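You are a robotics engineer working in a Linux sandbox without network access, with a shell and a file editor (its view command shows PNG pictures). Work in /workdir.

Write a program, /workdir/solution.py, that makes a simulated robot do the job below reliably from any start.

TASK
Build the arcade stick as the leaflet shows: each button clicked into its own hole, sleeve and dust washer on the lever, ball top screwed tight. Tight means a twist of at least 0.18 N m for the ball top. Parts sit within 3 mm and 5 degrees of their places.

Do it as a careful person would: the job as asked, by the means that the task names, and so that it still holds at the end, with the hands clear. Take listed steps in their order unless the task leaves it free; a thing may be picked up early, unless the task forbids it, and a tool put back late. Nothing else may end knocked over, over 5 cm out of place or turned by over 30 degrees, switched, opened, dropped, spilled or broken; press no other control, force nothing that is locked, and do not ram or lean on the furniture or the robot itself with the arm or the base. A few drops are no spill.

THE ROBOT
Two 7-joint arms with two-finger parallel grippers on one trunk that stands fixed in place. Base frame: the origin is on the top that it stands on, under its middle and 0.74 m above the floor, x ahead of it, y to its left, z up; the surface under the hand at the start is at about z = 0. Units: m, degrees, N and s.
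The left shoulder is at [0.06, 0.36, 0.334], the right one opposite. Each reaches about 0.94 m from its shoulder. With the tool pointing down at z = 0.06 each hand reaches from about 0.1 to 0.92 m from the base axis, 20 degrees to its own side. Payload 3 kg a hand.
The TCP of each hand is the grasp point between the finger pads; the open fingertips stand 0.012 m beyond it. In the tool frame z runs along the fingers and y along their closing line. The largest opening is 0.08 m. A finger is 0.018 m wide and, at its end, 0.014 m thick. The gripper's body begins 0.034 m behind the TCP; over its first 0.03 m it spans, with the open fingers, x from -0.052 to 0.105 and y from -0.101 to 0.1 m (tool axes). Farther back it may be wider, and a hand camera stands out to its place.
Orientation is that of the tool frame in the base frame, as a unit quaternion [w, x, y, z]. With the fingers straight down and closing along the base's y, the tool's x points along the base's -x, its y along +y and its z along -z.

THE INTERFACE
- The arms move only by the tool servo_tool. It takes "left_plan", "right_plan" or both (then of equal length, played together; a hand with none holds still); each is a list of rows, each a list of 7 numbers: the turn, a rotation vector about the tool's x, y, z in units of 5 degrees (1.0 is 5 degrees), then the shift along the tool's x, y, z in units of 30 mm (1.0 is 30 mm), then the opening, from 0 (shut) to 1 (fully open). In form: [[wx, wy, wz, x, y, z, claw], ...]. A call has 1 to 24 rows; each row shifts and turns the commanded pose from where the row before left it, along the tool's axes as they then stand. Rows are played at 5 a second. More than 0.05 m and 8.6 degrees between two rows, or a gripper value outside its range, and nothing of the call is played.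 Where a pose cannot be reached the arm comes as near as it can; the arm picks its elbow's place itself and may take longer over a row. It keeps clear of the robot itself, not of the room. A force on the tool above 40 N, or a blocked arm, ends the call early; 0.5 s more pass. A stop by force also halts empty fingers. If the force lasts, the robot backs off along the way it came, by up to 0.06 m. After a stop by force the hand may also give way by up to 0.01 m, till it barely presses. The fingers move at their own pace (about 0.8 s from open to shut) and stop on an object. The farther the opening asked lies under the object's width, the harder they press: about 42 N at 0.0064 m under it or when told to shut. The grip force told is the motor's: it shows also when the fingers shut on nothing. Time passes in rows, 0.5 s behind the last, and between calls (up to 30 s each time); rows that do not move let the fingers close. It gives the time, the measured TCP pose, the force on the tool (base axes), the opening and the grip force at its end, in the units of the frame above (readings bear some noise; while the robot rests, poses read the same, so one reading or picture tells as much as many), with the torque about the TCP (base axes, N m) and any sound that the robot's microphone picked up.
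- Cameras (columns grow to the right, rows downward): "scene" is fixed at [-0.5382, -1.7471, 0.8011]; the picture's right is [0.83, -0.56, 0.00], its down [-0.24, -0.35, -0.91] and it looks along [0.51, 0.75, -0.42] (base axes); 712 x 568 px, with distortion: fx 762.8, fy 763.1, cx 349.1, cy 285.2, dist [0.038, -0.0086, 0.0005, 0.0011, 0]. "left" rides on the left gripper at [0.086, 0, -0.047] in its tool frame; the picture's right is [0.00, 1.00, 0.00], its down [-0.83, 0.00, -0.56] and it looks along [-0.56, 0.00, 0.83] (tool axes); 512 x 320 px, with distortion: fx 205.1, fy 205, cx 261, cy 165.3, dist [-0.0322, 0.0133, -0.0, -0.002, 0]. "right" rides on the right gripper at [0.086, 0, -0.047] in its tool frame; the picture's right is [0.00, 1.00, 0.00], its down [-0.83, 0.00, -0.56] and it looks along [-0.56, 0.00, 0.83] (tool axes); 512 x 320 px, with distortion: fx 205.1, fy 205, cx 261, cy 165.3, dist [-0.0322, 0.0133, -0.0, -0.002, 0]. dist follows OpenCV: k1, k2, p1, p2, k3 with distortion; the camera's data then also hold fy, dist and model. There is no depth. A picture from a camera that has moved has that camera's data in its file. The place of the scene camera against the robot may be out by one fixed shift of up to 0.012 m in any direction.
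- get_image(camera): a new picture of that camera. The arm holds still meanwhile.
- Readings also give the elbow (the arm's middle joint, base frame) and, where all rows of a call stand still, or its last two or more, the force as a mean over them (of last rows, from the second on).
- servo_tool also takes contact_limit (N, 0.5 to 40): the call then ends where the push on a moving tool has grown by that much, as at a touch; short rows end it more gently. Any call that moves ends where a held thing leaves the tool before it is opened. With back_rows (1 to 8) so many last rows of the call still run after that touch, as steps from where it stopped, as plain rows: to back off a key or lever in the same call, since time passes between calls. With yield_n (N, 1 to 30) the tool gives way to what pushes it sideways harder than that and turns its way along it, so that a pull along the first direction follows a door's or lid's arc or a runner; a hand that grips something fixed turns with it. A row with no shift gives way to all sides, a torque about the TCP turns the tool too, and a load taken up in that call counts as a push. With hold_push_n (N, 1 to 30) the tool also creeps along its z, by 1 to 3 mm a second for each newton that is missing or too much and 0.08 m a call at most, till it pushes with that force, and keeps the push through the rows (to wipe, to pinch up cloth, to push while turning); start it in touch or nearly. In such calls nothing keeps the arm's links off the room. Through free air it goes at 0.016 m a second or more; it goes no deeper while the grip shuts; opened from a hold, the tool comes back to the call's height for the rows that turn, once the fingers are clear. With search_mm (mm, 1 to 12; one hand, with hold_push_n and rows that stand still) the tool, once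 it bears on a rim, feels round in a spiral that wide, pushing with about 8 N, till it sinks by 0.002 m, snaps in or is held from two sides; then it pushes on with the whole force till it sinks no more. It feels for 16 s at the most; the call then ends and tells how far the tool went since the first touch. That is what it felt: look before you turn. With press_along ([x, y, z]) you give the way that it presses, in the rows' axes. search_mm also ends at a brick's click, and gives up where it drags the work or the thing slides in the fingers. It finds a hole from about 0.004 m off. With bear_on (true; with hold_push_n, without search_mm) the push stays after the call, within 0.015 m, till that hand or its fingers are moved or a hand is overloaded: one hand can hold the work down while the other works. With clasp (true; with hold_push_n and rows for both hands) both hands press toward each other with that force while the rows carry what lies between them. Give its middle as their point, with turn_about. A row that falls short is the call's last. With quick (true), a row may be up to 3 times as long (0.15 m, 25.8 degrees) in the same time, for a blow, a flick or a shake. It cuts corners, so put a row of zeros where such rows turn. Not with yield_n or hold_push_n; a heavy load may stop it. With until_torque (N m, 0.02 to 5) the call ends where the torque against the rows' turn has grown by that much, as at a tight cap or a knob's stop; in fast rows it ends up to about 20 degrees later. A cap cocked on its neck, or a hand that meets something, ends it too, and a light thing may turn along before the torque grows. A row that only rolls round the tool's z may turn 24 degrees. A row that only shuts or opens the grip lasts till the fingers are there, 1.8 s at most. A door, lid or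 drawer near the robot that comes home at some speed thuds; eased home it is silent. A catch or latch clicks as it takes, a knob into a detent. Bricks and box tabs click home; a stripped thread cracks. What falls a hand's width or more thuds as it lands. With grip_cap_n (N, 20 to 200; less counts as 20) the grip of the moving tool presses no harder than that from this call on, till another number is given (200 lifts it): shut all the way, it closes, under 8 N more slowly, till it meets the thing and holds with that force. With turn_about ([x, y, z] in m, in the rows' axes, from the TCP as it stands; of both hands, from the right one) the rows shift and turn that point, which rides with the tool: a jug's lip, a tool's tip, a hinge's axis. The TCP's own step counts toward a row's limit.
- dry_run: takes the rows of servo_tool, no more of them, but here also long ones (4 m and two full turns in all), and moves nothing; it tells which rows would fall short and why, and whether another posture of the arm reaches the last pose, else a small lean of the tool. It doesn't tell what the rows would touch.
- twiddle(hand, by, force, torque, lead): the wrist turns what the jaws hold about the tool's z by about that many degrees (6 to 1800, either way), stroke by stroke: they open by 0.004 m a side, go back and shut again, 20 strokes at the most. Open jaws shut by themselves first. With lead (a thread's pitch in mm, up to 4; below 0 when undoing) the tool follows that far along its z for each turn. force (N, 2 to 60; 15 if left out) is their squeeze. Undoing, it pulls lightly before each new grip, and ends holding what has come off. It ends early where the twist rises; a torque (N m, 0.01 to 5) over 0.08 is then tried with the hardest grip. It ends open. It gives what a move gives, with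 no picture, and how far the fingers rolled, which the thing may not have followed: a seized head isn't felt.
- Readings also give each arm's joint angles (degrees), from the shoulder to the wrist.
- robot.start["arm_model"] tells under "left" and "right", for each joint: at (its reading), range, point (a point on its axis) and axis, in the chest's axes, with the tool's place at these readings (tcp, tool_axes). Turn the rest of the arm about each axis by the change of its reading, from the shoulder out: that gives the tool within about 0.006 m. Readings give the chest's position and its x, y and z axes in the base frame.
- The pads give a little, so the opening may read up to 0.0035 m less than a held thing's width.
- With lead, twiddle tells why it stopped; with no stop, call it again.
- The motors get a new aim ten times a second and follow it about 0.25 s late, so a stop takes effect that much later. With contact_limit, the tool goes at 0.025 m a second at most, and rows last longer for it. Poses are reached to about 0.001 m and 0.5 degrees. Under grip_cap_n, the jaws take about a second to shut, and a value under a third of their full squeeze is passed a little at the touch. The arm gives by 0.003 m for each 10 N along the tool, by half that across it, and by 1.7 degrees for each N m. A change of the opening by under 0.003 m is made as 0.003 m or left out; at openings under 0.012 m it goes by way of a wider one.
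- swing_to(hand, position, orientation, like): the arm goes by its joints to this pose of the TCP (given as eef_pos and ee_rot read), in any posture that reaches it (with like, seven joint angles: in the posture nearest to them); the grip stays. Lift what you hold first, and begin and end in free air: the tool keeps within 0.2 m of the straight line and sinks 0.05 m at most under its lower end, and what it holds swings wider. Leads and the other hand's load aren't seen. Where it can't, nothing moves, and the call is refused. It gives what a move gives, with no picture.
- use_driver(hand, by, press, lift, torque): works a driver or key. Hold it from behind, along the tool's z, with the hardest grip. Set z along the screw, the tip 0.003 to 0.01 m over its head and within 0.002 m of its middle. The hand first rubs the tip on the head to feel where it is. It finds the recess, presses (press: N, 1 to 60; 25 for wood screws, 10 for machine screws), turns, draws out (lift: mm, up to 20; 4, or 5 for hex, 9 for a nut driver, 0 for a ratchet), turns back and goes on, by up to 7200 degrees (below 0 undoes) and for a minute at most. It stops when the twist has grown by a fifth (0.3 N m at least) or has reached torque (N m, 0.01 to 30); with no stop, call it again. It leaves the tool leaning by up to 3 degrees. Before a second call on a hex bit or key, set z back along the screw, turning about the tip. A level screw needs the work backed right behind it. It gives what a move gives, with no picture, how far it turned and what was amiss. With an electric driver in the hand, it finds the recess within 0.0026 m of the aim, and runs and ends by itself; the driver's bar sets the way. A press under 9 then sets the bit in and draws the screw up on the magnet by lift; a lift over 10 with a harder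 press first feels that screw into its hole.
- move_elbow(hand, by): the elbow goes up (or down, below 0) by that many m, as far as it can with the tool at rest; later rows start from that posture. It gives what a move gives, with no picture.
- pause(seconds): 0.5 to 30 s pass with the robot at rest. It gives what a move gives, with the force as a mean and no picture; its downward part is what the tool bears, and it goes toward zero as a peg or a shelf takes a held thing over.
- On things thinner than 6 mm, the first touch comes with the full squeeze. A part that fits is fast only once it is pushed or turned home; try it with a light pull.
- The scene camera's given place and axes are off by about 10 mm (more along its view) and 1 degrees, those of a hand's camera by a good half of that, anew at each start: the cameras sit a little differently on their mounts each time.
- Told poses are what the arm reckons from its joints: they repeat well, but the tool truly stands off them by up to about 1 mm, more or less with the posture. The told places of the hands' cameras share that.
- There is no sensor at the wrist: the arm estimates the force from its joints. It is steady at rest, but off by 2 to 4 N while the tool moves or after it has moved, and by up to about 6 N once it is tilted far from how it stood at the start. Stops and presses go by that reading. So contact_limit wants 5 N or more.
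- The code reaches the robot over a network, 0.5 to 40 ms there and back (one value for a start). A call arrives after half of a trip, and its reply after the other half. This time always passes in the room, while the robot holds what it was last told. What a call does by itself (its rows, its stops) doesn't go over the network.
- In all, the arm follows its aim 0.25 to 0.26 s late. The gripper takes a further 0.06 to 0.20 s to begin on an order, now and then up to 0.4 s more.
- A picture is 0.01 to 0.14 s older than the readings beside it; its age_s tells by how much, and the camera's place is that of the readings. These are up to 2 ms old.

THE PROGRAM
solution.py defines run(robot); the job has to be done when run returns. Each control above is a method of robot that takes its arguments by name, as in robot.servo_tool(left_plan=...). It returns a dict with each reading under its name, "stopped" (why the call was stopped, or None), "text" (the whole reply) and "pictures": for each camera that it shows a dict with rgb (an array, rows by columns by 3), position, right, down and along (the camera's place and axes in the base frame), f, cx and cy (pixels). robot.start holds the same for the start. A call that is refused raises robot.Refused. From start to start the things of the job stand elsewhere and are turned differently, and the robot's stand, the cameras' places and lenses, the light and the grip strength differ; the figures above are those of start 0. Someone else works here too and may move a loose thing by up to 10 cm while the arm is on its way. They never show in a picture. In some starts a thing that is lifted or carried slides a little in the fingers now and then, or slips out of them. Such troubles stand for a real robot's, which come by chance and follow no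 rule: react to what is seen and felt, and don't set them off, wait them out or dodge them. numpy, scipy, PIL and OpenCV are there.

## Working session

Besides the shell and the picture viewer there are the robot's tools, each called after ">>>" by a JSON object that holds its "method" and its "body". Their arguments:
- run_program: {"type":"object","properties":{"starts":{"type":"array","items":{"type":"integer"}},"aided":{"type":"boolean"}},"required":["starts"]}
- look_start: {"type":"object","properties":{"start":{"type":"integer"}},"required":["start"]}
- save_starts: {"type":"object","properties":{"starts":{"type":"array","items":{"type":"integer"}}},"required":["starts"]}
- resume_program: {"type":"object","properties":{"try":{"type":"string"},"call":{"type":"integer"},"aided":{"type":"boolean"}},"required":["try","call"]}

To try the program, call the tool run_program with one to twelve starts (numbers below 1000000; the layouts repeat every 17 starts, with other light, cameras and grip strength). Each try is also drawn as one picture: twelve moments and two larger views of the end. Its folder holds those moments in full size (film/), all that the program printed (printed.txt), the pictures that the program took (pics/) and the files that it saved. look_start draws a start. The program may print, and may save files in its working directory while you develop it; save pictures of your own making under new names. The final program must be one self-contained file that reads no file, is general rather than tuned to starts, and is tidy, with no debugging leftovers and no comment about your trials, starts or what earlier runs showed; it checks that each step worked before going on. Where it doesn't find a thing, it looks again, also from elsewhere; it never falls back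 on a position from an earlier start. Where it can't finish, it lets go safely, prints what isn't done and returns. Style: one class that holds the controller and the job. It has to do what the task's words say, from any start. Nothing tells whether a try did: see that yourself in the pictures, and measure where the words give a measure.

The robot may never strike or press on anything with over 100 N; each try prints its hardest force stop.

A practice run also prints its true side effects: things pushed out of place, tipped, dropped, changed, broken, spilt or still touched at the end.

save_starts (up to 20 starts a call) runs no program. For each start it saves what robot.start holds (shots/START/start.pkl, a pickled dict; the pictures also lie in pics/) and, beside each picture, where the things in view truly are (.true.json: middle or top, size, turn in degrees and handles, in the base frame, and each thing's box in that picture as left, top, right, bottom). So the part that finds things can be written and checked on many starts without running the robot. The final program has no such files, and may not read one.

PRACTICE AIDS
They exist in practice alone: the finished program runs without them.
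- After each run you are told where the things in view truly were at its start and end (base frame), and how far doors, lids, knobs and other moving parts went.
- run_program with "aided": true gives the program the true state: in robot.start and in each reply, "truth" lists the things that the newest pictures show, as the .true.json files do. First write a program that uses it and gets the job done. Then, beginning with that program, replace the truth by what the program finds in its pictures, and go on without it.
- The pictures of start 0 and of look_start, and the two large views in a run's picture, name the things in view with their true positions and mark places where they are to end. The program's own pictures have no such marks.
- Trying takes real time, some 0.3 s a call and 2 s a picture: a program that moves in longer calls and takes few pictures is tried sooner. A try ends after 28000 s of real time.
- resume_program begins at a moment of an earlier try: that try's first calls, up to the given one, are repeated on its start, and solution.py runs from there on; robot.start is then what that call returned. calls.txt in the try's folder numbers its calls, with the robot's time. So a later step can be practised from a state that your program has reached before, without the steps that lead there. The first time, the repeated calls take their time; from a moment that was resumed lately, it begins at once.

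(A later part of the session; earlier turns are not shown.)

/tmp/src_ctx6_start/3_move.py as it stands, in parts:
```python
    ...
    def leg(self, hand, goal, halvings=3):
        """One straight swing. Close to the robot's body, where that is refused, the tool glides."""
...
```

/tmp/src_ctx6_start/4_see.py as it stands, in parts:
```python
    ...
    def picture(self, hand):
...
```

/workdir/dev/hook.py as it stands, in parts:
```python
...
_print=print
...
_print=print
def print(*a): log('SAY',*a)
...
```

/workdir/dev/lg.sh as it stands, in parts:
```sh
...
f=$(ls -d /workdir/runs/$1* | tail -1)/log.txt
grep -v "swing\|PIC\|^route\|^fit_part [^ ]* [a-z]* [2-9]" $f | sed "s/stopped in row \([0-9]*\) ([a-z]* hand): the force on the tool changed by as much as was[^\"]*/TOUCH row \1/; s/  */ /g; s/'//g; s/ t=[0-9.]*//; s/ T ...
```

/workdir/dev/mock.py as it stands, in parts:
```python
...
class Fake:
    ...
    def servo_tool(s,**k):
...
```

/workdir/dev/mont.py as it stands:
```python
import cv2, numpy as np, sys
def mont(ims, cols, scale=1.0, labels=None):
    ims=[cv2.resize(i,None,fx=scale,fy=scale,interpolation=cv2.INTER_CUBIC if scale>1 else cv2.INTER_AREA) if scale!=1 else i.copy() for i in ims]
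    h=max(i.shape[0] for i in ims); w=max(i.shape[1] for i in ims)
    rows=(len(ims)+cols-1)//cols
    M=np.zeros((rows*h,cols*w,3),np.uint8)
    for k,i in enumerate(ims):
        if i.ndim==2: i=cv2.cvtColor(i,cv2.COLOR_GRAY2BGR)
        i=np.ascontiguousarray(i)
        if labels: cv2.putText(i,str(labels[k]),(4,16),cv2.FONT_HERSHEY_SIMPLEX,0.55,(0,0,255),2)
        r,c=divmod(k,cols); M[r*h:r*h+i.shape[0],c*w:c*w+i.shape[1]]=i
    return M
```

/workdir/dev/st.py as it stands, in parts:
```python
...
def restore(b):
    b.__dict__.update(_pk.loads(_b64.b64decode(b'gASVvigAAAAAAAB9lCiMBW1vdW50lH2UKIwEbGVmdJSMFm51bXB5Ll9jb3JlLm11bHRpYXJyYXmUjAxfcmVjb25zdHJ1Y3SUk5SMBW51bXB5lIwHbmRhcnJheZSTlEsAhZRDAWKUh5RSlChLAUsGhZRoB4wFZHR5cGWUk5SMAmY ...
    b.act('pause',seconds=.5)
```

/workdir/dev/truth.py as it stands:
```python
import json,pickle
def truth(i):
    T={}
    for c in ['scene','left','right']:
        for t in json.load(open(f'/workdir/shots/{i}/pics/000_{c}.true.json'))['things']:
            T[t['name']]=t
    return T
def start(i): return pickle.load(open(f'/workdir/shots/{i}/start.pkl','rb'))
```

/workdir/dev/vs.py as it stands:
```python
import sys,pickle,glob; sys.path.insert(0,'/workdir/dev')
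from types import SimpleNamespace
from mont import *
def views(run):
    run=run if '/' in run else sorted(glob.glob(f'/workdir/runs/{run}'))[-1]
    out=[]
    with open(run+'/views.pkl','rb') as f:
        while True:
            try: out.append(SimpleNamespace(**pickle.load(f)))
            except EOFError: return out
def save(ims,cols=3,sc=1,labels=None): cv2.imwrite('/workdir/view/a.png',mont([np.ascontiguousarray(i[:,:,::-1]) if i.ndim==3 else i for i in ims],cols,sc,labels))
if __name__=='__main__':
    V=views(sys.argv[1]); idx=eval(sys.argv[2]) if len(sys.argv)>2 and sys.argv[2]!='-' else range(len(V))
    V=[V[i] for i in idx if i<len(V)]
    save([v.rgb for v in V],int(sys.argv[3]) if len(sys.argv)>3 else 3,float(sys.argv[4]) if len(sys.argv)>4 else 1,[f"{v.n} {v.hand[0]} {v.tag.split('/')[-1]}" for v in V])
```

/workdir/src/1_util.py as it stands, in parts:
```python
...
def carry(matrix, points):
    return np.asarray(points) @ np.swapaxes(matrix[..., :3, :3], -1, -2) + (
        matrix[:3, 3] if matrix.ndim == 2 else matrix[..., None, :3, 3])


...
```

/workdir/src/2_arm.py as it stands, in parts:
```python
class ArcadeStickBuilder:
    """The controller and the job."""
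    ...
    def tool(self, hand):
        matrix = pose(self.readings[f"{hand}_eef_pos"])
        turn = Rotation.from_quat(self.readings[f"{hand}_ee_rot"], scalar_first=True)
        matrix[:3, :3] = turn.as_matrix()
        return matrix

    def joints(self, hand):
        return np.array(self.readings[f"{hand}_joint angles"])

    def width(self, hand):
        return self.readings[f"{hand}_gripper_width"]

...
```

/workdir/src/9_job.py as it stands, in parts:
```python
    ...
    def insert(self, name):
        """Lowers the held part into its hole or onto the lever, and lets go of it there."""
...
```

```bash
cd /workdir && cat src/7_parts.py src/8_survey.py
```

```text
    # Finding the parts

    def likeness(self, view, name):
        """For each pixel, from 0 to 1, how well it has the colour of the named thing."""
        if name in COLOURS:
            hue, spread, least = COLOURS[name]
            off = ((view.hue - hue + 180) % 360 - 180) / spread
            return (np.clip(1 - off ** 4, 0, 1) * ramp(view.saturation, least, least + 0.14)
                    * ramp(view.value, 0.1, 0.2))
        if name in ("wood", "desk"):
            wooden = (np.abs(view.hue - 36) < 12) & (view.saturation > 0.14) & (view.saturation < 0.55)
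            return (wooden if name == "wood" else view.saturation <= 0.14) * ramp(view.value, 0.6, 0.8)
        grey = ramp(view.saturation, 0.26, 0.14)
        return grey * (ramp(view.value, 0.3, 0.6) if name == "white" else ramp(view.value, 1.3, 0.9))

    def part_marks(self, name, view, part):
        """A part's outline against its background."""
        def respond(pixels, out):
            inner, outer = sample(view.vivid, pixels - out), sample(view.vivid, pixels + out)
            contrast = length(inner - outer) / (length(inner + outer).mean(1)[:, None] + 100)
            crest = contrast >= np.maximum(np.roll(contrast, 1, 1), np.roll(contrast, -1, 1))
            within = np.max([sample(like, pixels - k * out) for k in (1, 3)], 0)
            beyond = sample(like, pixels + 2 * out)
            return 10 * np.tanh(6 * contrast) * crest * (0.15 + within) * (1 - 0.8 * beyond)

        like, points = view.like(name), surface(name)
        sunk = self.hidden(view, carry(self.eye(view) @ part, points) - 0.003 * UP)
        points = points if sunk.mean() > 0.9 else points[~sunk]
        flat = project(view, carry(part, points))
        flat = (flat - flat.mean(0)) @ np.linalg.inv(np.linalg.cholesky(np.cov(flat.T) + 1e-6 * np.eye(2))).T
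        sector = (np.arctan2(flat[:, 1], flat[:, 0]) * 20 / np.pi % 40).astype(int)
        order = np.argsort(sector + length(flat) / 100)
        points = points[order[np.diff(sector[order], append=99) > 0]]
        return points, unit(np.roll(points, -1, 0) - np.roll(points, 1, 0)), respond

    def fit_part(self, name, views, guess, give, reaches=(6, 3, 2.5)):
        """A part's pose near the guess, and how well outline and colour bear it out in each view.

        give is how far it may be shifted along its own axes and turned about them.
        """
        def place(state, view):
            return np.linalg.inv(self.eye(view)) @ guess @ nudged(np.eye(4), state)

        state, met = self.align(views, [(place, partial(self.part_marks, name))],
                                np.maximum(np.r_[give, np.zeros(6 - len(give))], FIXED), reaches)
        part = guess @ nudged(np.eye(4), state)
        for k, view in enumerate(views):
            like, seen = self.gather([view], carry(part, 0.8 * surface(name)[None, ::7]), [view.like(name)])
            met[k] *= ramp(like.sum() / max(seen.sum(), 1), 0.15, 0.5)
        return part, met

    def candidates(self, name, views, most):
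        """The likeliest places of a loose part, best first: blobs of its colour and size."""
        shape, sizes = SHAPES[name], 2.5 * 1.4 ** np.arange(8)
        blobs = []
        for view in views:
            like = view.like(name)
            if name in ("white", "washer"):
                like = like * (ramp(view.value, 0.5, 1.7) if name == "white" else ramp(view.value, 0.1, 0.35))
            rows, columns = np.indices(like.shape)
            sights = np.stack([columns, rows, np.ones_like(rows)], -1) @ np.linalg.inv(view.lens).T
            eye = self.eye(view)
            size = (shape.size * view.lens[0, 0] * np.maximum(-sights @ eye[2, :3], 0.1)
                    / (eye[2, 3] - 0.03) * np.sqrt(length(sights)))
            steps = np.clip(np.log(size / sizes[0]) / np.log(1.4), 0, len(sizes) - 1).round()
            blob = np.zeros_like(like)
            for step in np.unique(steps).astype(int):
                around = surroundings(blur(like, 0.3 * sizes[step]), 1.7 * sizes[step])
                blob += (steps == step) * (blur(like, 0.6 * sizes[step]) - around[5:].mean(0))
            blobs.append(np.maximum(blob, 0))
        points = lattice(np.arange(-0.05, WALLS[0], 0.004), np.arange(-1, WALLS[1], 0.004), 0)
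        from_case = prism_distance(points + 0.01 * UP, [prism(self.case, CASE)])[..., 0]
        layers = [points + (height + PANEL * (from_case < 0))[..., None] * UP
                  for height in (0.004, 0.016, 0.026)]
        scores = np.array([mean * count / (count + 1.0) for mean, count in
                           (self.gather(views, layer, blobs) for layer in layers)])
        scores *= ramp(from_case, 0.8, 0.25) * (prism_distance(points, self.scenery).min(-1) > -0.01)
        if name == "sleeve" and "ball" in self.parts:
            scores *= length((points - self.parts["ball"][:3, 3])[..., :2]) > 0.022
        found = []
        while len(found) < most and scores.max() > 0.05:
            layer, x, y = np.unravel_index(scores.argmax(), scores.shape)
            found.append(layers[layer][x, y])
            scores[:, length(points - points[x, y]) < 0.04] = 0
        # On its head, the white button looks as grey as the washer.
        return found + self.candidates("washer", views, 2) if name == "white" and self.mishaps else found

    # Looking round

    def find_case(self):
        """Looks for the case from above, first where it was last seen."""
        places = [(0.33, y, 0) for y in (-0.3, 0.05, -0.6, 0.35, -0.15)]
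        if self.case is not None:
            places.insert(0, self.case[:3, 3])
        for place in places:
            hand = self.hand_for(place)
            case = self.sight_case(self.look(hand, place, 0.28 if place[2] else 0.5, 0, 30))
            if case is not None:
                self.case = shifted(case, (PANEL - case[2, 3]) * UP)
                return
        raise RuntimeError("the case can't be found")

    def sweep(self, hand):
        """Wide views of the table on this hand's side of the case."""
        side = 1 if hand == "left" else -1
        y = self.case[1, 3] + 0.2 * side
        return [self.look(hand, (x, y, 0), distance, yaw * side, tilt) for x, distance, yaw, tilt
                in ((0.25, 0.42, 0, 34), (0.48, 0.5, 0, 10), (0.48, 0.48, -90, 34))]

    def tour(self, hand):
        """Calibrates a hand's camera on the case; returns the wide views taken on the way."""
        for _ in range(4):
            wide = self.sweep(hand)
            near = [self.look(hand, self.case[:3, 3], 0.26, yaw, tilt)
                    for yaw, tilt in ((-70, 10), (0, 30), (70, 10), (0, -5))]
            sightings = [(view, self.sight_case(view)) for view in wide + near]
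            sightings = [(view, case) for view, case in sightings if case is not None]
            if len(sightings) >= 4:
                mount, case, met = self.calibrate(*zip(*sightings))
                if met.min() > 0.3 and met.mean() > 0.6:
                    self.mount[hand], self.case = mount, case
                    return [self.develop(view) for view in wide]
            self.find_case()
        raise RuntimeError(f"the {hand} camera doesn't show the case plainly")

    def survey(self):
        """Finds the case, how the cameras sit, what is in the way and where the parts are."""
        for hand in HANDS:
            tool = self.tool(hand)
            self.move(hand, shifted(tool, max(0.4 - tool[2, 3], 0.01) * UP))
        self.find_case()
        views = self.tour("right") + self.tour("left")
        self.map_room(views)
        self.spot_parts(views)
        return True

    def spot_parts(self, views):
        """Notes for each loose part where the views suggest that it is; returns all likely places."""
        hints = {}
        for name in reversed([name for name in SHAPES if name not in self.done]):
            hints[name] = self.candidates(name, views, 5)
            self.parts.pop(name, None)
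            if hints[name]:
                self.parts[name] = self.fit_part(name, views, pose(hints[name][0]), [0.01] * 3, (4, 2, 1.5))[0]
        return hints

    def hand_for(self, place):
        """The hand that is at ease at a place; one that is already at work is preferred."""
        def unease(hand):
            reach = length((place - self.shoulder[hand])[:2])
            return (np.interp(reach, (0.13, 0.25, 0.45, 0.65, 0.95), (0.7, 0.15, 0, 0.15, 0.7))
                    + 0.1 * self.parked(hand) + 0.05 * self.mishaps * self.random.random())

        return min(HANDS, key=unease) if self.held is None else self.held.hand

    def locate(self, name):
        """Finds a part's pose from close by, searching the table if it isn't where it was."""
        before = self.parts.pop(name, None)
        places = [] if before is None else [before[:3, 3]]
        for again in (False, True):
            if again:
                self.find_case()
                places = self.spot_parts(self.sweep("right") + self.sweep("left"))[name]
                self.parts.pop(name, None)
            for place in places:
                part, views = self.examine(name, place, before)
                if part is not None and length(part[:2, 3] - place[:2]) > 0.04:
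                    part, views = self.examine(name, part[:3, 3], before)
                if part is not None:
                    self.parts[name] = part
                    if name == "ball":
                        views += self.look_round(name, views[0].hand, part[:3, 3], ((130, -15), (0, 80), (-130, -15)))
                        self.parts[name] = self.find_bore(rolled(before, part), views, 0.12)
                    return
        raise RuntimeError("it can't be found")

    def look_round(self, name, hand, place, sides):
        yaw = bearing(place - self.shoulder[hand]) + self.random.uniform(-20, 20)
        return [self.look(hand, place, 0.2, yaw + turn, tilt, name) for turn, tilt in sides]

    def examine(self, name, place, before):
        """Two close views of a place, and the part's pose if they show it.

        The farther that is from where it was before, the plainer it has to be.
        """
        views = self.look_round(name, self.hand_for(place), place, ((-55, -2), (55, -2)))
        part, merit = self.recognise(name, views, place)
        if before is not None:
            merit += 0.15 * ramp(length((part - before)[:2, 3]), 0.2, 0.05)
        return part if merit > 0.65 - 0.015 * self.mishaps else None, views

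    def support(self, place, margin=0.0):
        """The height of what lies under a place, or within a margin of it."""
        tops = [prism(shifted(self.case, -PANEL * UP), CASE)] + self.block[:1]
        return max([0] + [top[14] for top in tops if prism_distance(place * [1, 1, 0], [top]) < margin])

    def recognise(self, name, views, expected):
        """A part's likeliest pose in close views, of all the ways that it can lie, and how plain it is."""
        best, score = None, -np.inf
        for lying, place in product((False, True), [expected] + self.candidates(name, views, 3)):
            floors = {self.support(place, margin) for margin in (-0.008, 0.012)}
            rests = [(tilt, floor + height) for (tilt, height), floor in product(SHAPES[name].rests, floors)]
            rests += [(0, PANEL + SHAPES[name].seat)] * bool(max(floors) > 0.9 * PANEL)
            for (tilt, height), yaw in product(rests, range(0, 360, 45 if lying else 360)):
                if lying == (0 < tilt < 180):
                    part, merit = self.try_rest(name, views, pose((*place[:2], height), yaw, tilt), lying)
                    if merit > score:
                        best, score = part, merit
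            if score > 0.75:
                break
        return best, score

    def try_rest(self, name, views, guess, lying):
        """Fits a part that rests as guessed; returns its pose and how well that matches the views."""
        part, met = self.fit_part(name, views, guess, [*level(guess, 0.01) + 0.002, 0.5 * lying, 0.05 * lying],
                                  (9, 5, 3, 2.5))
        rise = part[2, 3] - guess[2, 3]
        if not lying and abs(rise) < 0.005:
            part, met = self.fit_part(name, views, shifted(part, -rise * UP), level(part, 0.01), (3, 2.5))
        merit = met.mean() - 0.08 * fallen(guess) - ramp(abs(rise), 0.002, 0.04)
        if name == "sleeve" and lying:
            # A plug looks the same, but a lead of its colour runs on from one end.
            ends = part[:3, 3] - 0.004 * UP + 0.03 * circle(90)[np.argsort(np.abs(circle(90) @ part[:3, 2]))[-32:]]
            merit -= self.gather(views, ends[None], [view.like(name) for view in views])[0].max() / 2
        return part, merit

    def find_bore(self, ball, views, least):
        """The ball's pose with its foot at the dark bore; where that isn't seen, it stays as guessed."""
        spokes = unit(self.random.normal(size=(90, 90, 3)))
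        points = ball[:3, 3] + BALL.foot * spokes
        dark, seen = 0, 0.3
        for view in views:
            red = blur(view.image[..., 0], 0.5) + 10
            hollow = blur(1 - red / surroundings(red, 5)[1], 0.8).clip(0)
            pixels = self.pixels(view, points)
            weight = self.shown(view, pixels) * ramp(
                (spokes * unit(self.eye(view)[:3, 3] - points)).sum(-1), 0.2, 0.6)
            dark, seen = dark + weight * sample(hollow, pixels), seen + weight
        scores = (dark / seen).ravel()
        self.bore = scores.max()
        return facing(-spokes.reshape(-1, 3)[scores.argmax()], ball[:3, 3]) if scores.max() > least else ball

    def inspect_ball(self):
        """Shows the underside of the held ball to the other hand's camera."""
        hand, viewer, views = self.held.hand, OTHER[self.held.hand], []
        self.swing(hand, FACING)
        for turn in (-120, 0, 120):
            self.swing(viewer, FACING + turn * np.eye(7)[6])
            views.append(self.picture(viewer))
            views[-1].robot[:] = 0
        ball = self.fit_part("ball", views, self.tool(hand) @ self.held.part, [0.005] * 3, (9, 5, 3))[0]
        self.held.part[:3, :3] = self.tool(hand)[:3, :3].T @ self.find_bore(ball, views, 0.26)[:3, :3]
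        self.park(viewer)
```

```bash
cd /workdir && for f in $(grep -l inspect_ball runs/0{28,29,30,31,32}*/log.txt); do echo "## $f"; awk '/inspect_ball/{n=12} n>0 && /(swing|servo|SAY|^recognise)/{print; n--}' $f | sed 's/ F \[.*\] T \[[^]]*\]//; s/ t=[0-9.]*//; s/  */ /g; s/(.dq.*//; s/, .stopped.*/ STOP/; s/^recognise.*TRUE/R/' | awk '/w 0.03[0-9]* /||/^R/||/SAY/{printf "%s |", $0} END{print ""}' | sed "s/servo//g; s/{'contact_limit': //g" | cut -c1-900; done
```

```text
## runs/029_start208/log.txt
 #24 swing l n0 [ 0.1405 -0.0103 0.0715] w 0.0336  | #26  l n11 [ 0.1399 -0.0095 0.0298] w 0.0336 7}  | #27  l n16 [ 0.1397 -0.01 0.0217] w 0.0336 5} {'stopped': "stopped in row 12 (left hand): the force on the tool changed by as much as was asked; the commanded pose now lies on the row's line, as far along as the tool got" STOP |R [0.155, -0.002, 0.018] tilt 62 yaw 58.0 z [-0.011, 0.046] | #77 swing l n0 [ 0.1393 -0.0101 0.0706] w 0.0333  | #79  l n11 [ 0.1406 -0.0103 0.029 ] w 0.0333 7}  | #80  l n16 [ 0.1403 -0.0102 0.0195] w 0.0333 5} {'stopped': "stopped in row 16 (left hand): the force on the tool changed by as much as was asked; the commanded pose now lies on the row's line, as far along as the tool got" STOP |R [0.139, -0.01, 0.018] tilt 38 yaw 98.0 z [-0.007, 0.042] | #116 swing r n0 [ 0.1392 -0.0097 0.071 ] w 0.033  | #118  r n11 [ 0.1389 -0.0094 0.0277] w 0.033 7}  | #119  r n
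## runs/031_start221/log.txt
 #1012 swing r n0 [ 0.4674 -0.1813 0.1531] w 0.0332  | #1013 swing r n0 [ 0.4997 -0.1896 0.0702] w 0.0332  | #1015  r n11 [ 0.5008 -0.1901 0.029 ] w 0.0332 7}  | #1016  r n16 [ 0.5006 -0.1901 0.0205] w 0.0332 5} {'stopped': "stopped in row 12 (right hand): the force on the tool changed by as much as was asked; the commanded pose now lies on the row's line, as far along as the tool got" STOP |R [0.497, -0.186, 0.016] tilt 136 yaw -155.0 z [-0.011, 0.043] | #1053 swing r n0 [ 0.437 -0.0688 0.7699] w 0.0338  | #1054 swing r n0 [ 0.552 -0.1091 0.3998] w 0.0338  | #1055 swing r n0 [ 0.4988 -0.1735 0.1379] w 0.0338  | #1056 swing r n0 [ 0.5001 -0.1903 0.0714] w 0.0338  | #1058  r n11 [ 0.5001 -0.1901 0.0289] w 0.0338 7}  | #1059  r n15 [ 0.5003 -0.19 0.0207] w 0.0338 5} {'stopped': "stopped in row 15 (right hand): the force on the tool changed by as much as was asked; the commanded pose now li
## runs/031_start230/log.txt
 #897 swing l n0 [ 0.3789 -0.2505 0.0685] w 0.0326  | #899  l n11 [ 0.3801 -0.2494 0.0269] w 0.0326 7}  | #900  l n16 [ 0.3801 -0.2501 0.0156] w 0.0326 5} {'stopped': "stopped in row 16 (left hand): the force on the tool changed by as much as was asked; the commanded pose now lies on the row's line, as far along as the tool got" STOP |R [0.37, -0.252, 0.018] tilt 38 yaw -29.0 z [-0.007, 0.043] | #933 swing l n0 [ 0.3795 -0.2503 0.0698] w 0.0333  | #935  l n11 [ 0.3804 -0.2498 0.0275] w 0.0333 7}  | #936  l n15 [ 0.381 -0.2505 0.0182] w 0.0333 5} {'stopped': "stopped in row 15 (left hand): the force on the tool changed by as much as was asked; the commanded pose now lies on the row's line, as far along as the tool got" STOP |R [0.376, -0.25, 0.017] tilt 0 yaw 11.0 z [0.0, 0.034] |
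## runs/032_start310/log.txt
 #357 swing l n0 [ 0.4608 -0.1608 0.3379] w 0.0331  | #358 swing l n0 [ 0.4046 -0.3432 0.1552] w 0.0331  | #359 swing l n0 [ 0.3497 -0.3996 0.07 ] w 0.0331  | #361  l n11 [ 0.3493 -0.4001 0.0283] w 0.0331 7}  | #362  l n16 [ 0.3499 -0.3998 0.0171] w 0.0331 5}  |SAY ball: it has slipped from the fingers |R [0.165, -0.294, 0.017] tilt 0 yaw 67.0 z [0.0, 0.034] |
## runs/032_start316/log.txt
 #321 swing l n0 [ 0.2296 -0.13 0.0697] w 0.0332  | #323  l n11 [ 0.2294 -0.1301 0.0292] w 0.0332 7}  |SAY ball: it has slipped from the fingers |R [-0.007, -0.068, 0.018] tilt 38 yaw 42.0 z [-0.007, 0.043] |
## runs/032_start317/log.txt
 #359 swing l n0 [ 0.1999 -0.1303 0.0695] w 0.0331  | #361  l n11 [ 0.2 -0.13 0.0283] w 0.0331 7}  | #362  l n16 [ 0.2003 -0.1302 0.0204] w 0.0331 5} {'stopped': "stopped in row 11 (left hand): the force on the tool changed by as much as was asked; the commanded pose now lies on the row's line, as far along as the tool got" STOP |R [0.201, -0.13, 0.017] tilt 0 yaw -109.0 z [0.0, 0.034] |
```

```bash
cd /workdir && cat runs/032_start316/printed.txt | tail -20 | cut -c1-400; ls runs/032_start316/film | head -20; grep -n "check_hold" runs/032_start316/log.txt | cut -c1-200;  grep -n "check_hold" runs/032_start310/log.txt | cut -c1-200
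```

```text
real 908 done 8
00_0s.png
01_41s.png
02_78s.png
03_114s.png
04_165s.png
05_206s.png
06_289s.png
07_362s.png
08_504s.png
09_701s.png
10_778s.png
11_878s.png
93:check_hold [0.1s] pink True held [-0.3  0.   3.3] fit [ 0.7 -0.4  3. ] 0.81 slant 6 true [ 1.2 -0.3  4.4] 0 w 0.0321 grip 34.8
137:check_hold [0.1s] teal True held [-0.4  0.   3.9] fit [0.  0.5 3.7] 0.78 slant 0 true [1.  0.7 4.5] 1 w 0.0315 grip 35.2
172:check_hold [0.1s] yellow True held [0.1 0.  3.6] fit [-0.5  0.4  3.8] 0.80 slant 0 true [1.1 0.1 4.1] 0 w 0.0315 grip 34.9
208:check_hold [0.1s] blue True held [-0.4  0.   4.2] fit [-1.2  0.5  4.6] 0.88 slant 0 true [0.6 0.6 4.9] 0 w 0.0318 grip 34.4
250:check_hold [0.1s] orange True held [-0.3 -0.   3.5] fit [0.7 0.4 3.6] 0.72 slant 0 true [1.5 0.4 4.4] 0 w 0.0314 grip 34.9
294:check_hold [0.1s] white True held [-0.  -0.   4.3] fit [1.  0.2 2.7] 0.62 slant 6 true [ 0.7 -0.   4.2] 1 w 0.0314 grip 35.0
333:check_hold [0.1s] sleeve True held [ 2.4  0.  12.9] fit [ 3.1  0.5 11.6] 0.99 slant 12 true [ 3.5  0.1 12.3] 0 w 0.0132 grip 34.6
372:check_hold [0.1s] washer True held [ 0.3 -0.   4.1] fit [ 0.9 -0.1  3.8] 0.91 slant 0 true [0.8 0.  3.7] 1 w 0.0367 grip 35.0
121:check_hold [0.1s] pink True held [-0.3  0.   4.1] fit [-0.4 -0.4  3.3] 0.88 slant 12 true [1.2 0.3 3.9] 0 w 0.032 grip 21.7
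164:check_hold [0.1s] teal True held [ 0.5 -0.   3.8] fit [1.2 0.1 3.8] 0.65 slant 12 true [0.5 0.6 5.2] 2 w 0.0316 grip 21.9
210:check_hold [0.1s] yellow True held [ 0.3 -0.   4.6] fit [-0.1 -0.   4.7] 0.89 slant 0 true [0.9 0.7 4.5] 0 w 0.0324 grip 22.1
253:check_hold [0.1s] blue True held [0.2 0.  3.7] fit [-0.9  0.1  4.7] 0.68 slant 6 true [-0.3  0.5  4.2] 0 w 0.032 grip 21.4
295:check_hold [0.1s] orange True held [-0.4 -0.   4.4] fit [-3.7 -1.   7.2] 0.49 slant 12 true [ 2.4 -0.4  4.4] 0 w 0.0324 grip 21.8
339:check_hold [0.1s] white True held [-0.4 -0.   4.1] fit [0.2 0.6 4. ] 0.80 slant 0 true [-1.1 -0.5  4.2] 0 w 0.0324 grip 22.1
377:check_hold [0.1s] sleeve True held [-0.3 -0.  13. ] fit [ 0.8 -0.3 12.7] 0.99 slant 0 true [ 0.4  0.4 13.3] 0 w 0.0137 grip 21.7
409:check_hold [0.0s] washer True held [-0.3 -0.   4.1] fit [-0.2  0.2  4.9] 0.78 slant 0 true [-1.3  0.   4.2] 0 w 0.0371 grip 22.0
```

```bash
cd /workdir && cat dev/build.sh dev/e22.py dev/state.py; cat > /workdir/solution.py <<'EOF'
import numpy as np
from scipy.spatial.transform import Rotation as R
np.set_printoptions(suppress=True, precision=4)
def run(robot):
    r = robot.start
    def show(r, tag):
        p = np.array(r['left_eef_pos']); M = R.from_quat(r['left_ee_rot'], scalar_first=True).as_matrix()
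        g = robot.get_image(camera='left')
        t = [t for t in g['truth'] if t['name'].startswith('ball')]
        print(tag, p, r['left_gripper_width'], r['left_ft_force'], (M.T @ (np.array(t[0]['centre']) - p) * 1e3).round(1) if t else '', t and (t[0]['centre'], t[0]['tilt']), str(r.get('stopped'))[:40])
        return M
    M = show(r, 'start'); print(M)
    d = M.T @ np.array([0, 0, -0.0008]) / 0.03
    for k in range(6):
        r = robot.servo_tool(left_plan=[[0, 0, 0, *d, 0]] * 3, contact_limit=5)
        show(r, k)
EOF
```

```text
#!/bin/bash
# usage: build.sh [extra dev files]; none -> clean final program
cd /workdir; cat src/*.py "$@" > solution.py; python3 -m py_compile solution.py && wc -l solution.py
def run(robot):
    t0=_tm.time(); b=ArcadeStickBuilder(robot); restore(b)
    try:
        for name in [n for n in SHAPES if n not in b.done]:
            if not b.persist(name, partial(b.advance, name)): break
            b.done.append(name)
    except Exception: log(_tb.format_exc()); _print('EXC')
    _print('real %.0f'%(_tm.time()-t0),'done',len(b.done))
"""state.py RUN PIC -> dev/st.py with restore(b); prints the call number"""
import sys,re,base64; sys.path.insert(0,'/workdir/dev')
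from vs import views
run,k=sys.argv[1],int(sys.argv[2]); v=views(run)[k]
open('/workdir/dev/st.py','w').write(f"import base64 as _b64\ndef restore(b):\n    b.__dict__.update(_pk.loads(_b64.b64decode({base64.b64encode(v.state)!r})))\n    b.act('pause',seconds=.5)\n")
print([l for l in open(f'/workdir/runs/{run}/log.txt') if f' PIC {k} ' in l])
```

>>> {"method": "resume_program", "body": {"try": "032_start316", "call": 323, "aided": true}}

```text
start 316: the program ran to its end; ended at 493 s after 13 calls; force stops 1, the hardest at 40 N; side effects: arcade ball is still touched; picture: runs/033_start316/film.png
truly, at the start (base frame, m): arcade stick case middle [0.367, -0.403, 0.044], turned -89.0 degrees; shaft sleeve middle [0.568, -0.221, 0.015], turned 148.0 degrees; dust washer middle [0.33, -0.215, 0.023], turned 90.0 degrees; orange arcade button middle [0.247, -0.511, 0.017], turned 180.0 degrees; pink arcade button middle [0.252, -0.591, 0.017], turned -43.0 degrees; white arcade button middle [0.18, -0.509, 0.017], turned -61.0 degrees; teal arcade button middle [0.094, -0.561, 0.017], turned -56.0 degrees; blue arcade button middle [0.359, -0.632, 0.017], turned 130.0 degrees; yellow arcade button middle [0.128, -0.664, 0.017], turned -159.0 degrees; ball top middle [0.138, -0.245, 0.017], turned 54.0 degrees; wiring chart middle [0.639, 0.16, 0.14], turned -90.0 degrees; blue plug middle [0.414, -0.091, 0.006], turned 90.0 degrees; blue plug middle [0.414, -0.036, 0.006], turned 90.0 degrees; green plug middle [0.414, 0.021, 0.006], turned 90.0 degrees; switch board middle [0.51, 0.16, 0.031], turned -90.0 degrees; green plug middle [0.414, 0.076, 0.006], turned 90.0 degrees
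truly, at the end (base frame, m): arcade stick case middle [0.367, -0.403, 0.044], turned -89.0 degrees; shaft sleeve middle [0.374, -0.325, 0.063], turned 47.0 degrees; dust washer middle [0.374, -0.325, 0.053], turned 88.0 degrees; orange arcade button middle [0.36, -0.449, 0.045], turned -144.0 degrees; pink arcade button middle [0.4, -0.495, 0.045], turned -50.0 degrees; white arcade button middle [0.346, -0.409, 0.045], turned -96.0 degrees; teal arcade button middle [0.402, -0.454, 0.045], turned -142.0 degrees; blue arcade button middle [0.358, -0.49, 0.045], turned 96.0 degrees; yellow arcade button middle [0.388, -0.414, 0.045], turned -31.0 degrees; ball top middle [0.228, -0.13, 0.017], turned 9.0 degrees; blue lead middle [0.294, -0.064, 0.003]; peg block middle [0.33, -0.215, 0.014], turned -90.0 degrees; blue plug middle [0.414, -0.091, 0.006], turned 90.0 degrees; green lead middle [0.294, 0.048, 0.003]; blue plug middle [0.414, -0.036, 0.006], turned 90.0 degrees; green plug middle [0.414, 0.021, 0.006], turned 90.0 degrees
start [ 0.2298 -0.1302  0.0295] 0.0332 [-2.2, 1.0, -0.7] [-0.1 -0.2  3.9] ([0.228, -0.13, 0.026], 1) None
[[ 0.9014 -0.0024 -0.4329]
 [-0.0015 -1.      0.0024]
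 [-0.4329 -0.0015 -0.9014]]
0 [ 0.2302 -0.13    0.027 ] 0.0332 [-1.6, 1.3, -1.0] [-0.3  0.   4.6] ([0.228, -0.13, 0.023], 1) None
1 [ 0.2301 -0.1297  0.0249] 0.0332 [-2.0, 2.2, -0.3] [-0.2  0.3  4.4] ([0.228, -0.13, 0.021], 1) None
2 [ 0.23   -0.1299  0.0223] 0.0332 [-1.3, 1.7, -0.3] [-0.4  0.1  3.8] ([0.228, -0.13, 0.019], 1) None
3 [ 0.2301 -0.1299  0.0205] 0.0332 [-1.3, 1.4, 0.8] [-0.4  0.1  4.1] ([0.228, -0.13, 0.017], 1) None
4 [ 0.23   -0.1298  0.0205] 0.0332 [-1.2, 1.7, 0.0] [-0.3  0.2  4. ] ([0.228, -0.13, 0.017], 1) stopped in row 3 (left hand): the force 
5 [ 0.23   -0.1299  0.0205] 0.0332 [-1.3, 1.4, 0.0] [-0.3  0.1  4. ] ([0.228, -0.13, 0.017], 1) stopped in row 3 (left hand): the force
```

```bash
cd /workdir && grep -c "slipped" runs/0{22,23,24,25,27,28,29,30,31,32}*/log.txt 2>/dev/null | grep -v ":0"; cat dev/vs.py | head -30; python3 - <<'EOF'
import sys; sys.path.insert(0,'dev')
from vs import views
import numpy as np
for run,idx in (('032_start310',(78,79,80)),('032_start316',(61,62,63))):
    V=views(run)
    for k in idx:
        v=V[k]; print(run,k,[(t['centre'],t['tilt']) for t in v.truth if t['name'].startswith('ball')])
EOF
```

```text
runs/025_start204/log.txt:2
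runs/030_start220/log.txt:6
runs/032_start310/log.txt:1
runs/032_start316/log.txt:1
import sys,pickle,glob; sys.path.insert(0,'/workdir/dev')
from types import SimpleNamespace
from mont import *
def views(run):
    run=run if '/' in run else sorted(glob.glob(f'/workdir/runs/{run}'))[-1]
    out=[]
    with open(run+'/views.pkl','rb') as f:
        while True:
            try: out.append(SimpleNamespace(**pickle.load(f)))
            except EOFError: return out
def save(ims,cols=3,sc=1,labels=None): cv2.imwrite('/workdir/view/a.png',mont([np.ascontiguousarray(i[:,:,::-1]) if i.ndim==3 else i for i in ims],cols,sc,labels))
if __name__=='__main__':
    V=views(sys.argv[1]); idx=eval(sys.argv[2]) if len(sys.argv)>2 and sys.argv[2]!='-' else range(len(V))
    V=[V[i] for i in idx if i<len(V)]
    save([v.rgb for v in V],int(sys.argv[3]) if len(sys.argv)>3 else 3,float(sys.argv[4]) if len(sys.argv)>4 else 1,[f"{v.n} {v.hand[0]} {v.tag.split('/')[-1]}" for v in V])
032_start310 78 [([0.448, -0.064, 0.507], 113)]
032_start310 79 [([0.448, -0.064, 0.507], 113)]
032_start310 80 [([0.448, -0.064, 0.507], 113)]
032_start316 61 [([0.449, 0.065, 0.506], 83)]
032_start316 62 [([0.449, 0.065, 0.506], 83)]
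032_start316 63 [([0.449, 0.065, 0.506], 83)]
```

```bash
cd /workdir && grep -B6 "slipped" runs/025_start204/log.txt | sed 's/ F \[.*\] T \[[^]]*\]//; s/  */ /g' | cut -c1-140; echo; grep -B2 "slipped" runs/030_start220/log.txt | sed 's/ F \[.*\] T \[[^]]*\]//; s/  */ /g' | cut -c1-120 | head -24; grep -h "check_hold.*False" runs/0{25,27,28,29,30,31,32}*/log.txt | cut -c1-170
```

```text
 #343 t=519.6 servo l n20 [ 0.3672 -0.3661 0.0912] w 0.0343 {'contact_limit': 7} {'stopped': "stopped in row 13 (left hand): the force on th
SAY washer: it doesn't go in
 #344 t=521.9 servo l n9 [ 0.367 -0.3648 0.1265] w 0.0343 {'contact_limit': 12} 
 #345 t=523.4 pause r n0 [ 0.3628 -0.5352 0.549 ] w 0.0 {'seconds': 1} 
route [0.0s] 2
 #346 t=524.4 swing l n0 [ 0.367 -0.3652 0.1715] w 0.0343 ('dq 0', [61.0, 54.0, 9.0, 60.0, -3.0, 63.0, -51.0]) 
SAY washer: it has slipped from the fingers
--
 #376 t=571.1 servo l n4 [ 0.3659 -0.3678 0.1033] w 0.0338 
 #377 t=574.0 servo l n20 [ 0.3659 -0.3683 0.0921] w 0.034 {'contact_limit': 7} {'stopped': "stopped in row 12 (left hand): the force on the
 #378 t=575.2 servo l n3 [ 0.3628 -0.365 0.1033] w 0.034 
 #379 t=575.9 servo l n1 [ 0.3634 -0.367 0.104 ] w 0.034 
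 #380 t=576.6 servo l n1 [ 0.3628 -0.3664 0.1037] w 0.034 
 #381 t=577.7 servo l n21 [ 0.3628 -0.3664 0.1018] w 0.034 {'contact_limit': 7} {'stopped': "stopped in row 3 (left hand): the force on the 
SAY washer: it has slipped from the fingers

 #365 t=608.3 servo r n10 [ 0.3737 -0.4216 0.0662] w 0.046 {'contact_limit': 5} {'stopped': "stopped in row 6 (right han
 #366 t=609.4 servo r n2 [ 0.3736 -0.4205 0.0663] w 0.0312 
SAY yellow: it has slipped from the fingers
--
 #382 t=635.4 servo r n10 [ 0.3696 -0.4238 0.0665] w 0.046 {'contact_limit': 5} {'stopped': 'stopped in row 5 (right han
 #383 t=637.0 servo r n2 [ 0.3698 -0.4226 0.0662] w 0.0312 
SAY yellow: it has slipped from the fingers
--
 #401 t=662.2 servo r n10 [ 0.364 -0.425 0.0661] w 0.046 {'contact_limit': 5} {'stopped': "stopped in row 8 (right hand)
 #402 t=663.4 servo r n2 [ 0.3638 -0.4246 0.066 ] w 0.0312 
SAY yellow: it has slipped from the fingers
--
 #435 t=714.3 servo r n9 [ 0.362 -0.4272 0.0663] w 0.046 {'contact_limit': 5} {'stopped': "stopped in row 7 (right hand)
 #436 t=715.5 servo r n2 [ 0.3619 -0.4271 0.0665] w 0.0312 
SAY yellow: it has slipped from the fingers
--
 #472 t=767.2 servo r n11 [ 0.355 -0.4302 0.0664] w 0.046 {'contact_limit': 5} {'stopped': "stopped in row 7 (right hand
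 #473 t=768.3 servo r n2 [ 0.3558 -0.4304 0.0663] w 0.0316 
SAY yellow: it has slipped from the fingers
--
 #504 t=821.7 servo l n11 [ 0.3486 -0.4296 0.0667] w 0.0464 {'contact_limit': 5} {'stopped': "stopped in row 10 (left ha
 #505 t=823.0 servo l n2 [ 0.3482 -0.4298 0.0668] w 0.0312 
SAY yellow: it has slipped from the fingers
check_hold [0.1s] teal False held [0.1 0.  8.6] fit [0.1 0.4 8.6] 0.23 slant 12 true [ 0.6  1.3 -1. ] 23 w 0.0331 grip 42.7
check_hold [0.1s] blue False held [2.4 0.  4.9] fit [2.4 0.  4.9] 0.85 slant 0 true [ 4.6 -0.2  4.7] 0 w 0.0324 grip 20.4
check_hold [0.0s] washer False held [-4.  -0.  12.6] fit [-4.  -0.3 12.6] 0.89 slant 6 true [-2.7 -0.2 13.2] 179 w 0.0343 grip 19.7
check_hold [0.1s] orange False held [-0.6  0.   5.7] fit [-0.6  0.6  5.7] 0.54 slant 12 true [ 0.1 -0.2  4.2] 1 w 0.032 grip 42.3
```

View /workdir/runs/032_start310/film.png

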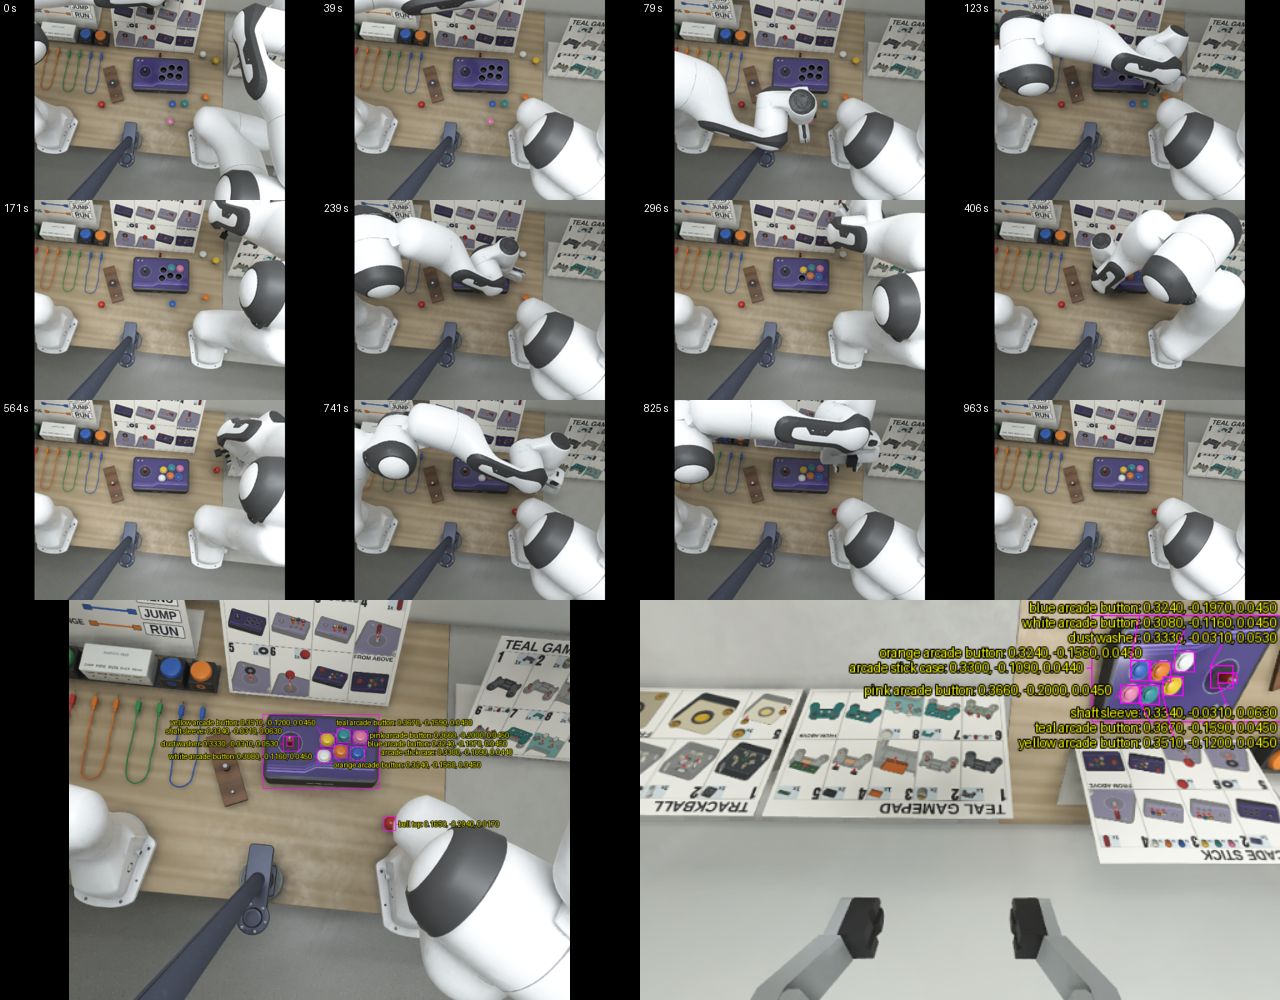

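```bash
cd /workdir && sed -n '/#405 /,$p' runs/032_start310/log.txt | grep "^plan_taking\|DRY\|^SAY\|out of reach" | sed 's/ F \[.*\] T \[[^]]*\]//; s/  */ /g; s/hand out of reach, approached as far as the arm can//' | cut -c1-230 | uniq -w 8 | head -40; cat dev/off.py; cat dev/t_fall.py
```

```text
plan_taking [2.9s] left rough roll 0 10.7 yaw -183 tilt -26 [ 59. 44. 17. 96. 16. 51. -121.]
 #441 t=679.6 servo l n6 [ 0.183 -0.2805 0.0776] w 0.08 {'left ': "row 5 (row 5: the arm would meet the robot's body; short by 0.007 m and 1.0 degrees)"}
SAY ball: the left arm was held up: out of reach
plan_taking [2.3s] left rough roll 0 11.1 yaw -116 tilt -26 [ 56. 39. 25. 118. 19. 7. -61.]
 DRY left hand would fall short: row 1 (row 1: the arm would meet the robot's body; short by 0.012 m and 0.0 degrees; no clear posture reaches the last pose from here; it does with the tool turned by [6.0,
SAY ball: the left arm would fall short
plan_taking [3.0s] right rough roll 0 58.4 yaw -182 tilt -18 [ 37. 16. -22. 161. -152. -24. -11.]
 DRY right hand would fall short: row 2 (row 2: the arm would meet the robot's body; short by 0.018 m and 0.0 degrees; no clear posture reaches the last pose from here; it does with the tool turned by [-14
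SAY ball: the right arm would fall short
plan_taking [2.5s] left rough roll 0 48.5 yaw -180 tilt -26 [ 60. 47. 17. 92. 16. 52. -118.]
 DRY left hand would fall short: row 1 (row 1: the arm would meet the robot's body; short by 0.014 m and 0.0 degrees; no clear posture reaches the last pose from here; it does with the tool turned by [-13.
SAY ball: the left arm would fall short
plan_taking [2.3s] left rough roll 0 51.2 yaw -172 tilt -34 [ 55. 47. 21. 94. 24. 51. -118.]
 DRY left hand would fall short: row 1 (row 1: the arm would meet the robot's body; short by 0.014 m and 0.0 degrees; no clear posture reaches the last pose from here; it does with the tool turned by [-12.
SAY ball: the left arm would fall short
plan_taking [2.3s] left rough roll -0 53.5 yaw -160 tilt -34 [ 54. 47. 23. 96. 26. 43. -110.]
 DRY left hand would fall short: row 1 (row 1: the arm would meet the robot's body; short by 0.006 m and 0.0 degrees; no clear posture reaches the last pose from here; it does with the tool turned by [-12.
SAY ball: the left arm would fall short
plan_taking [2.3s] left rough roll 0 54.1 yaw -180 tilt -18 [ 62. 41. 15. 100. 11. 45. -113.]
 #575 t=901.9 servo l n6 [ 0.1822 -0.2843 0.0724] w 0.08 {'left ': "row 2 (row 2: the arm would meet the robot's body; short by 0.014 m and 1.0 degrees)"}
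SAY ball: the left arm was held up: out of reach
plan_taking [2.4s] right rough roll 0 58.3 yaw -183 tilt -26 [ 23. 23. -13. 155. -159. -30. -9.]
 DRY right hand would fall short: row 1 (row 1: the arm would meet the robot's body; short by 0.013 m and 0.0 degrees; no clear posture reaches the last pose from here; it does with the tool turned by [-13
SAY ball: the right arm would fall short
SAY Not fitted: ball.
"""offline harness"""
import sys,glob,time,os,pickle; sys.path.insert(0,'/workdir/dev')
from truth import *
from vs import views,save
exec(compile(''.join(open(f).read() for f in sorted(glob.glob('/workdir/src/*.py'))),'/workdir/solution.py','exec'))
np.set_printoptions(suppress=True,precision=2,linewidth=200)
SURV={i:(f'010_start{i}' if i<11 else f'011_start{i}' if i!=15 else '009_start15') for i in range(17)}
def short(n): return {'shaft':'sleeve','dust':'washer'}.get(n.split()[0],n.split()[0])
def things(V):
    T={}
    for v in V:
        for t in v.truth or []: T[t['name']]=t
    return T
def partsof(T): return {short(n):t for n,t in T.items() if any(k in n for k in('button','ball','washer','sleeve'))}
def yawof(M): return np.degrees(np.arctan2(M[1,0],M[0,0]))
def new():
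    b=ArcadeStickBuilder(SimpleNamespace(start=start(2))); return b
def load(i,cal=True):
    b=new(); V=views(SURV[i])
    if cal:
        b.mount,b.case=pickle.load(open(f'/workdir/dev/cal/{i}.pkl','rb')); b.calibrated=set(HANDS)
    for v in V: b.develop(v)
    return b,V,things(V)
def truepose(n,t):
    return pose(np.array(t['centre'])+[0,0,{'sleeve':0,'washer':0,'ball':-.0005}.get(n,.0258-.017)])
def overlay(b,n,v,F,size=256,half=None):
    c=b.pixels(v,F[:3,3]); pts=b.part_marks(n,v,np.linalg.inv(b.eye(v))@F)[0]; u=b.pixels(v,carry(F,pts))
    c=(u.max(0)+u.min(0))/2; half=half or abs(u-c).max()*1.4+2; k=size/2/half
    im=cv2.warpAffine(np.clip(v.image,0,255).astype(np.uint8),np.array([[k,0,size/2-k*c[0]],[0,k,size/2-k*c[1]]]),(size,size),flags=cv2.INTER_CUBIC)
    for p,s in zip(u,b.shown(v,u)): cv2.circle(im,tuple(((p-c)*k+size/2).round().astype(int)),1,(0,255,0) if s else (255,0,255),-1)
    return im
def loadrun(run):
    """builder with the run's last state and its views (developed on demand with dev(k))"""
    b=new(); V=views(run)
    def dev(k):
        for a,x in pickle.loads(V[k].state).items(): setattr(b,a,x)
        return b.develop(SimpleNamespace(**vars(V[k])))
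    return b,V,dev
def trueof(v,n):
    t=partsof(things([v])).get(n); return t and truepose(n,t)
"""kinematic Monte Carlo of fallen parts"""
import sys; sys.path.insert(0,'/workdir/dev')
from mock import *
rng=np.random.default_rng(int(sys.argv[1]))
for trial in range(int(sys.argv[2])):
    i=int(rng.integers(17)); b=make(i); n=['pink','white','sleeve','ball'][trial%4]; S=SHAPES[n]; names=list(SHAPES); b.done=names[:names.index(n)]
    while 1:
        u=rng.random(); p=b.parts[n][:3,3]*u+b.seat(n)[:3,3]*(1-u)+rng.normal(0,.07,3); p[2]=.017
        if b.room(p[None],b.obstacles(but=n))[0]>.0165 and p[0]>.05: break
    L=rng.choice([38,62,86,112,137,160]) if n=='ball' else 90 if n=='sleeve' else rng.choice([82,82,180])
    true=[pose((*p[:2],dict(S.rests).get(L,.0165)),rng.uniform(0,360),L)]; story=['%d'%L]
    def locate(n): b.robot.name=n; b.parts[n]=true[0].copy()
    b.locate=locate; rel=ArcadeStickBuilder.release; hold=ArcadeStickBuilder.hold
    def release(n):
        F=b.tool(b.held.hand)@b.held.part; l=lean(F[:3,2]); rel(b,n)
        if b.placed: return
        R=[0,38,62,86,112,137,160] if n=='ball' else [r for r,_ in S.rests]
        L=min(R,key=lambda r:abs(r-l)+(60 if r==0 and l>S.totter+4 else 0)); story.append('%.0f>%d'%(l,L))
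        true[0]=pose((*F[:2,3]+rng.normal(0,.002,2),dict(S.rests).get(L,.0165)),bearing(F[:3,2])+rng.normal(0,8),L)
    def hold2(h,n,part,rough):
        hold(b,h,n,part,rough)
        if n=='ball' and b.held.rough: b.held.part[:3,:3]=b.tool(h)[:3,:3].T@part[:3,:3]
    b.release=release; b.hold=hold2; t0=time.time(); o=play(b,n)
    P(i,n,p[:2].round(2),*story,*[x for x in o if x[0] in'!F'][:2],'FAIL'*(n not in b.done),'%.0fs'%(time.time()-t0),flush=True)
```

```bash
cd /workdir && cat > /workdir/solution.py <<'EOF'
def run(robot):
    r = robot.start
    print(r['time'], r['left_gripper_width'], r['right_gripper_width'], r['right_eef_pos'], r.get('stopped'))
EOF
```

```text
(no output)
```

>>> {"method": "resume_program", "body": {"try": "032_start310", "call": 404}}

```text
start 310: the program ran to its end; ended at 621 s after 0 calls; force stops 2, the hardest at 40 N; side effects: none; picture: runs/034_start310/film.png
truly, at the start (base frame, m): arcade stick case middle [0.33, -0.109, 0.044], turned -87.0 degrees; shaft sleeve middle [0.446, -0.096, 0.015], turned -80.0 degrees; dust washer middle [0.268, 0.125, 0.023], turned 113.0 degrees; orange arcade button middle [0.241, -0.341, 0.017], turned -93.0 degrees; pink arcade button middle [0.106, -0.175, 0.017], turned 127.0 degrees; white arcade button middle [0.469, -0.315, 0.017], turned 1.0 degrees; teal arcade button middle [0.199, -0.24, 0.017], turned 31.0 degrees; blue arcade button middle [0.192, -0.179, 0.017], turned -67.0 degrees; yellow arcade button middle [0.441, -0.383, 0.017], turned -80.0 degrees; ball top middle [0.156, 0.165, 0.017], turned -66.0 degrees; arcade stick leaflet middle [0.574, -0.062, 0.133], turned -90.0 degrees; gamepad leaflet middle [0.469, -0.66, 0.133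], turned -90.0 degrees; blue plug middle [0.414, 0.209, 0.006], turned 90.0 degrees; peg block middle [0.268, 0.125, 0.014], turned -67.0 degrees; blue plug middle [0.414, 0.264, 0.006], turned 90.0 degrees
truly, at the end (base frame, m): arcade stick case middle [0.33, -0.109, 0.044], turned -87.0 degrees; shaft sleeve middle [0.333, -0.031, 0.063], turned -56.0 degrees; dust washer middle [0.333, -0.031, 0.053], turned 91.0 degrees; orange arcade button middle [0.325, -0.155, 0.046], turned -79.0 degrees; pink arcade button middle [0.366, -0.2, 0.045], turned 159.0 degrees; white arcade button middle [0.308, -0.116, 0.045], turned 133.0 degrees; teal arcade button middle [0.367, -0.159, 0.045], turned -4.0 degrees; blue arcade button middle [0.324, -0.197, 0.045], turned -73.0 degrees; yellow arcade button middle [0.351, -0.12, 0.045], turned -51.0 degrees; ball top middle [0.38, -0.372, 0.016], turned -77.0 degrees; gamepad leaflet middle [0.469, -0.66, 0.133], turned -90.0 degrees; arcade stick leaflet middle [0.574, -0.062, 0.133], turned -90.0 degrees
620.9 0.046 0.0 [0.3896, -0.3908, 0.1162] None
```

```bash
cd /workdir && python3 dev/state.py 032_start310 80 && cat > dev/e30.py <<'EOF'
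def run(robot):
    b=ArcadeStickBuilder(robot); restore(b); h='right'; b.held=None
    def show():
        v=b.picture(h); t=[t for t in v.truth if t['name'].startswith('ball')]
        _print(b.readings['time'],b.tool(h)[:3,3],b.width(h),t and ((carry(np.linalg.inv(v.tool),t[0]['centre'])*1e3).round(1),t[0]['tilt']))
    show()
    q0=b.joints(h); q1=np.array([-6,4,0,160,0,16,-90.])
    for q in list(np.linspace(q0,q1,5)[1:])+[q0,q1]:
        b.leg(h,q); show()
EOF
dev/build.sh dev/hook.py dev/st.py dev/e30.py
```

```text
['  #402 PIC 80 left persist/advance/inspect_ball\n']
1660 solution.py
```

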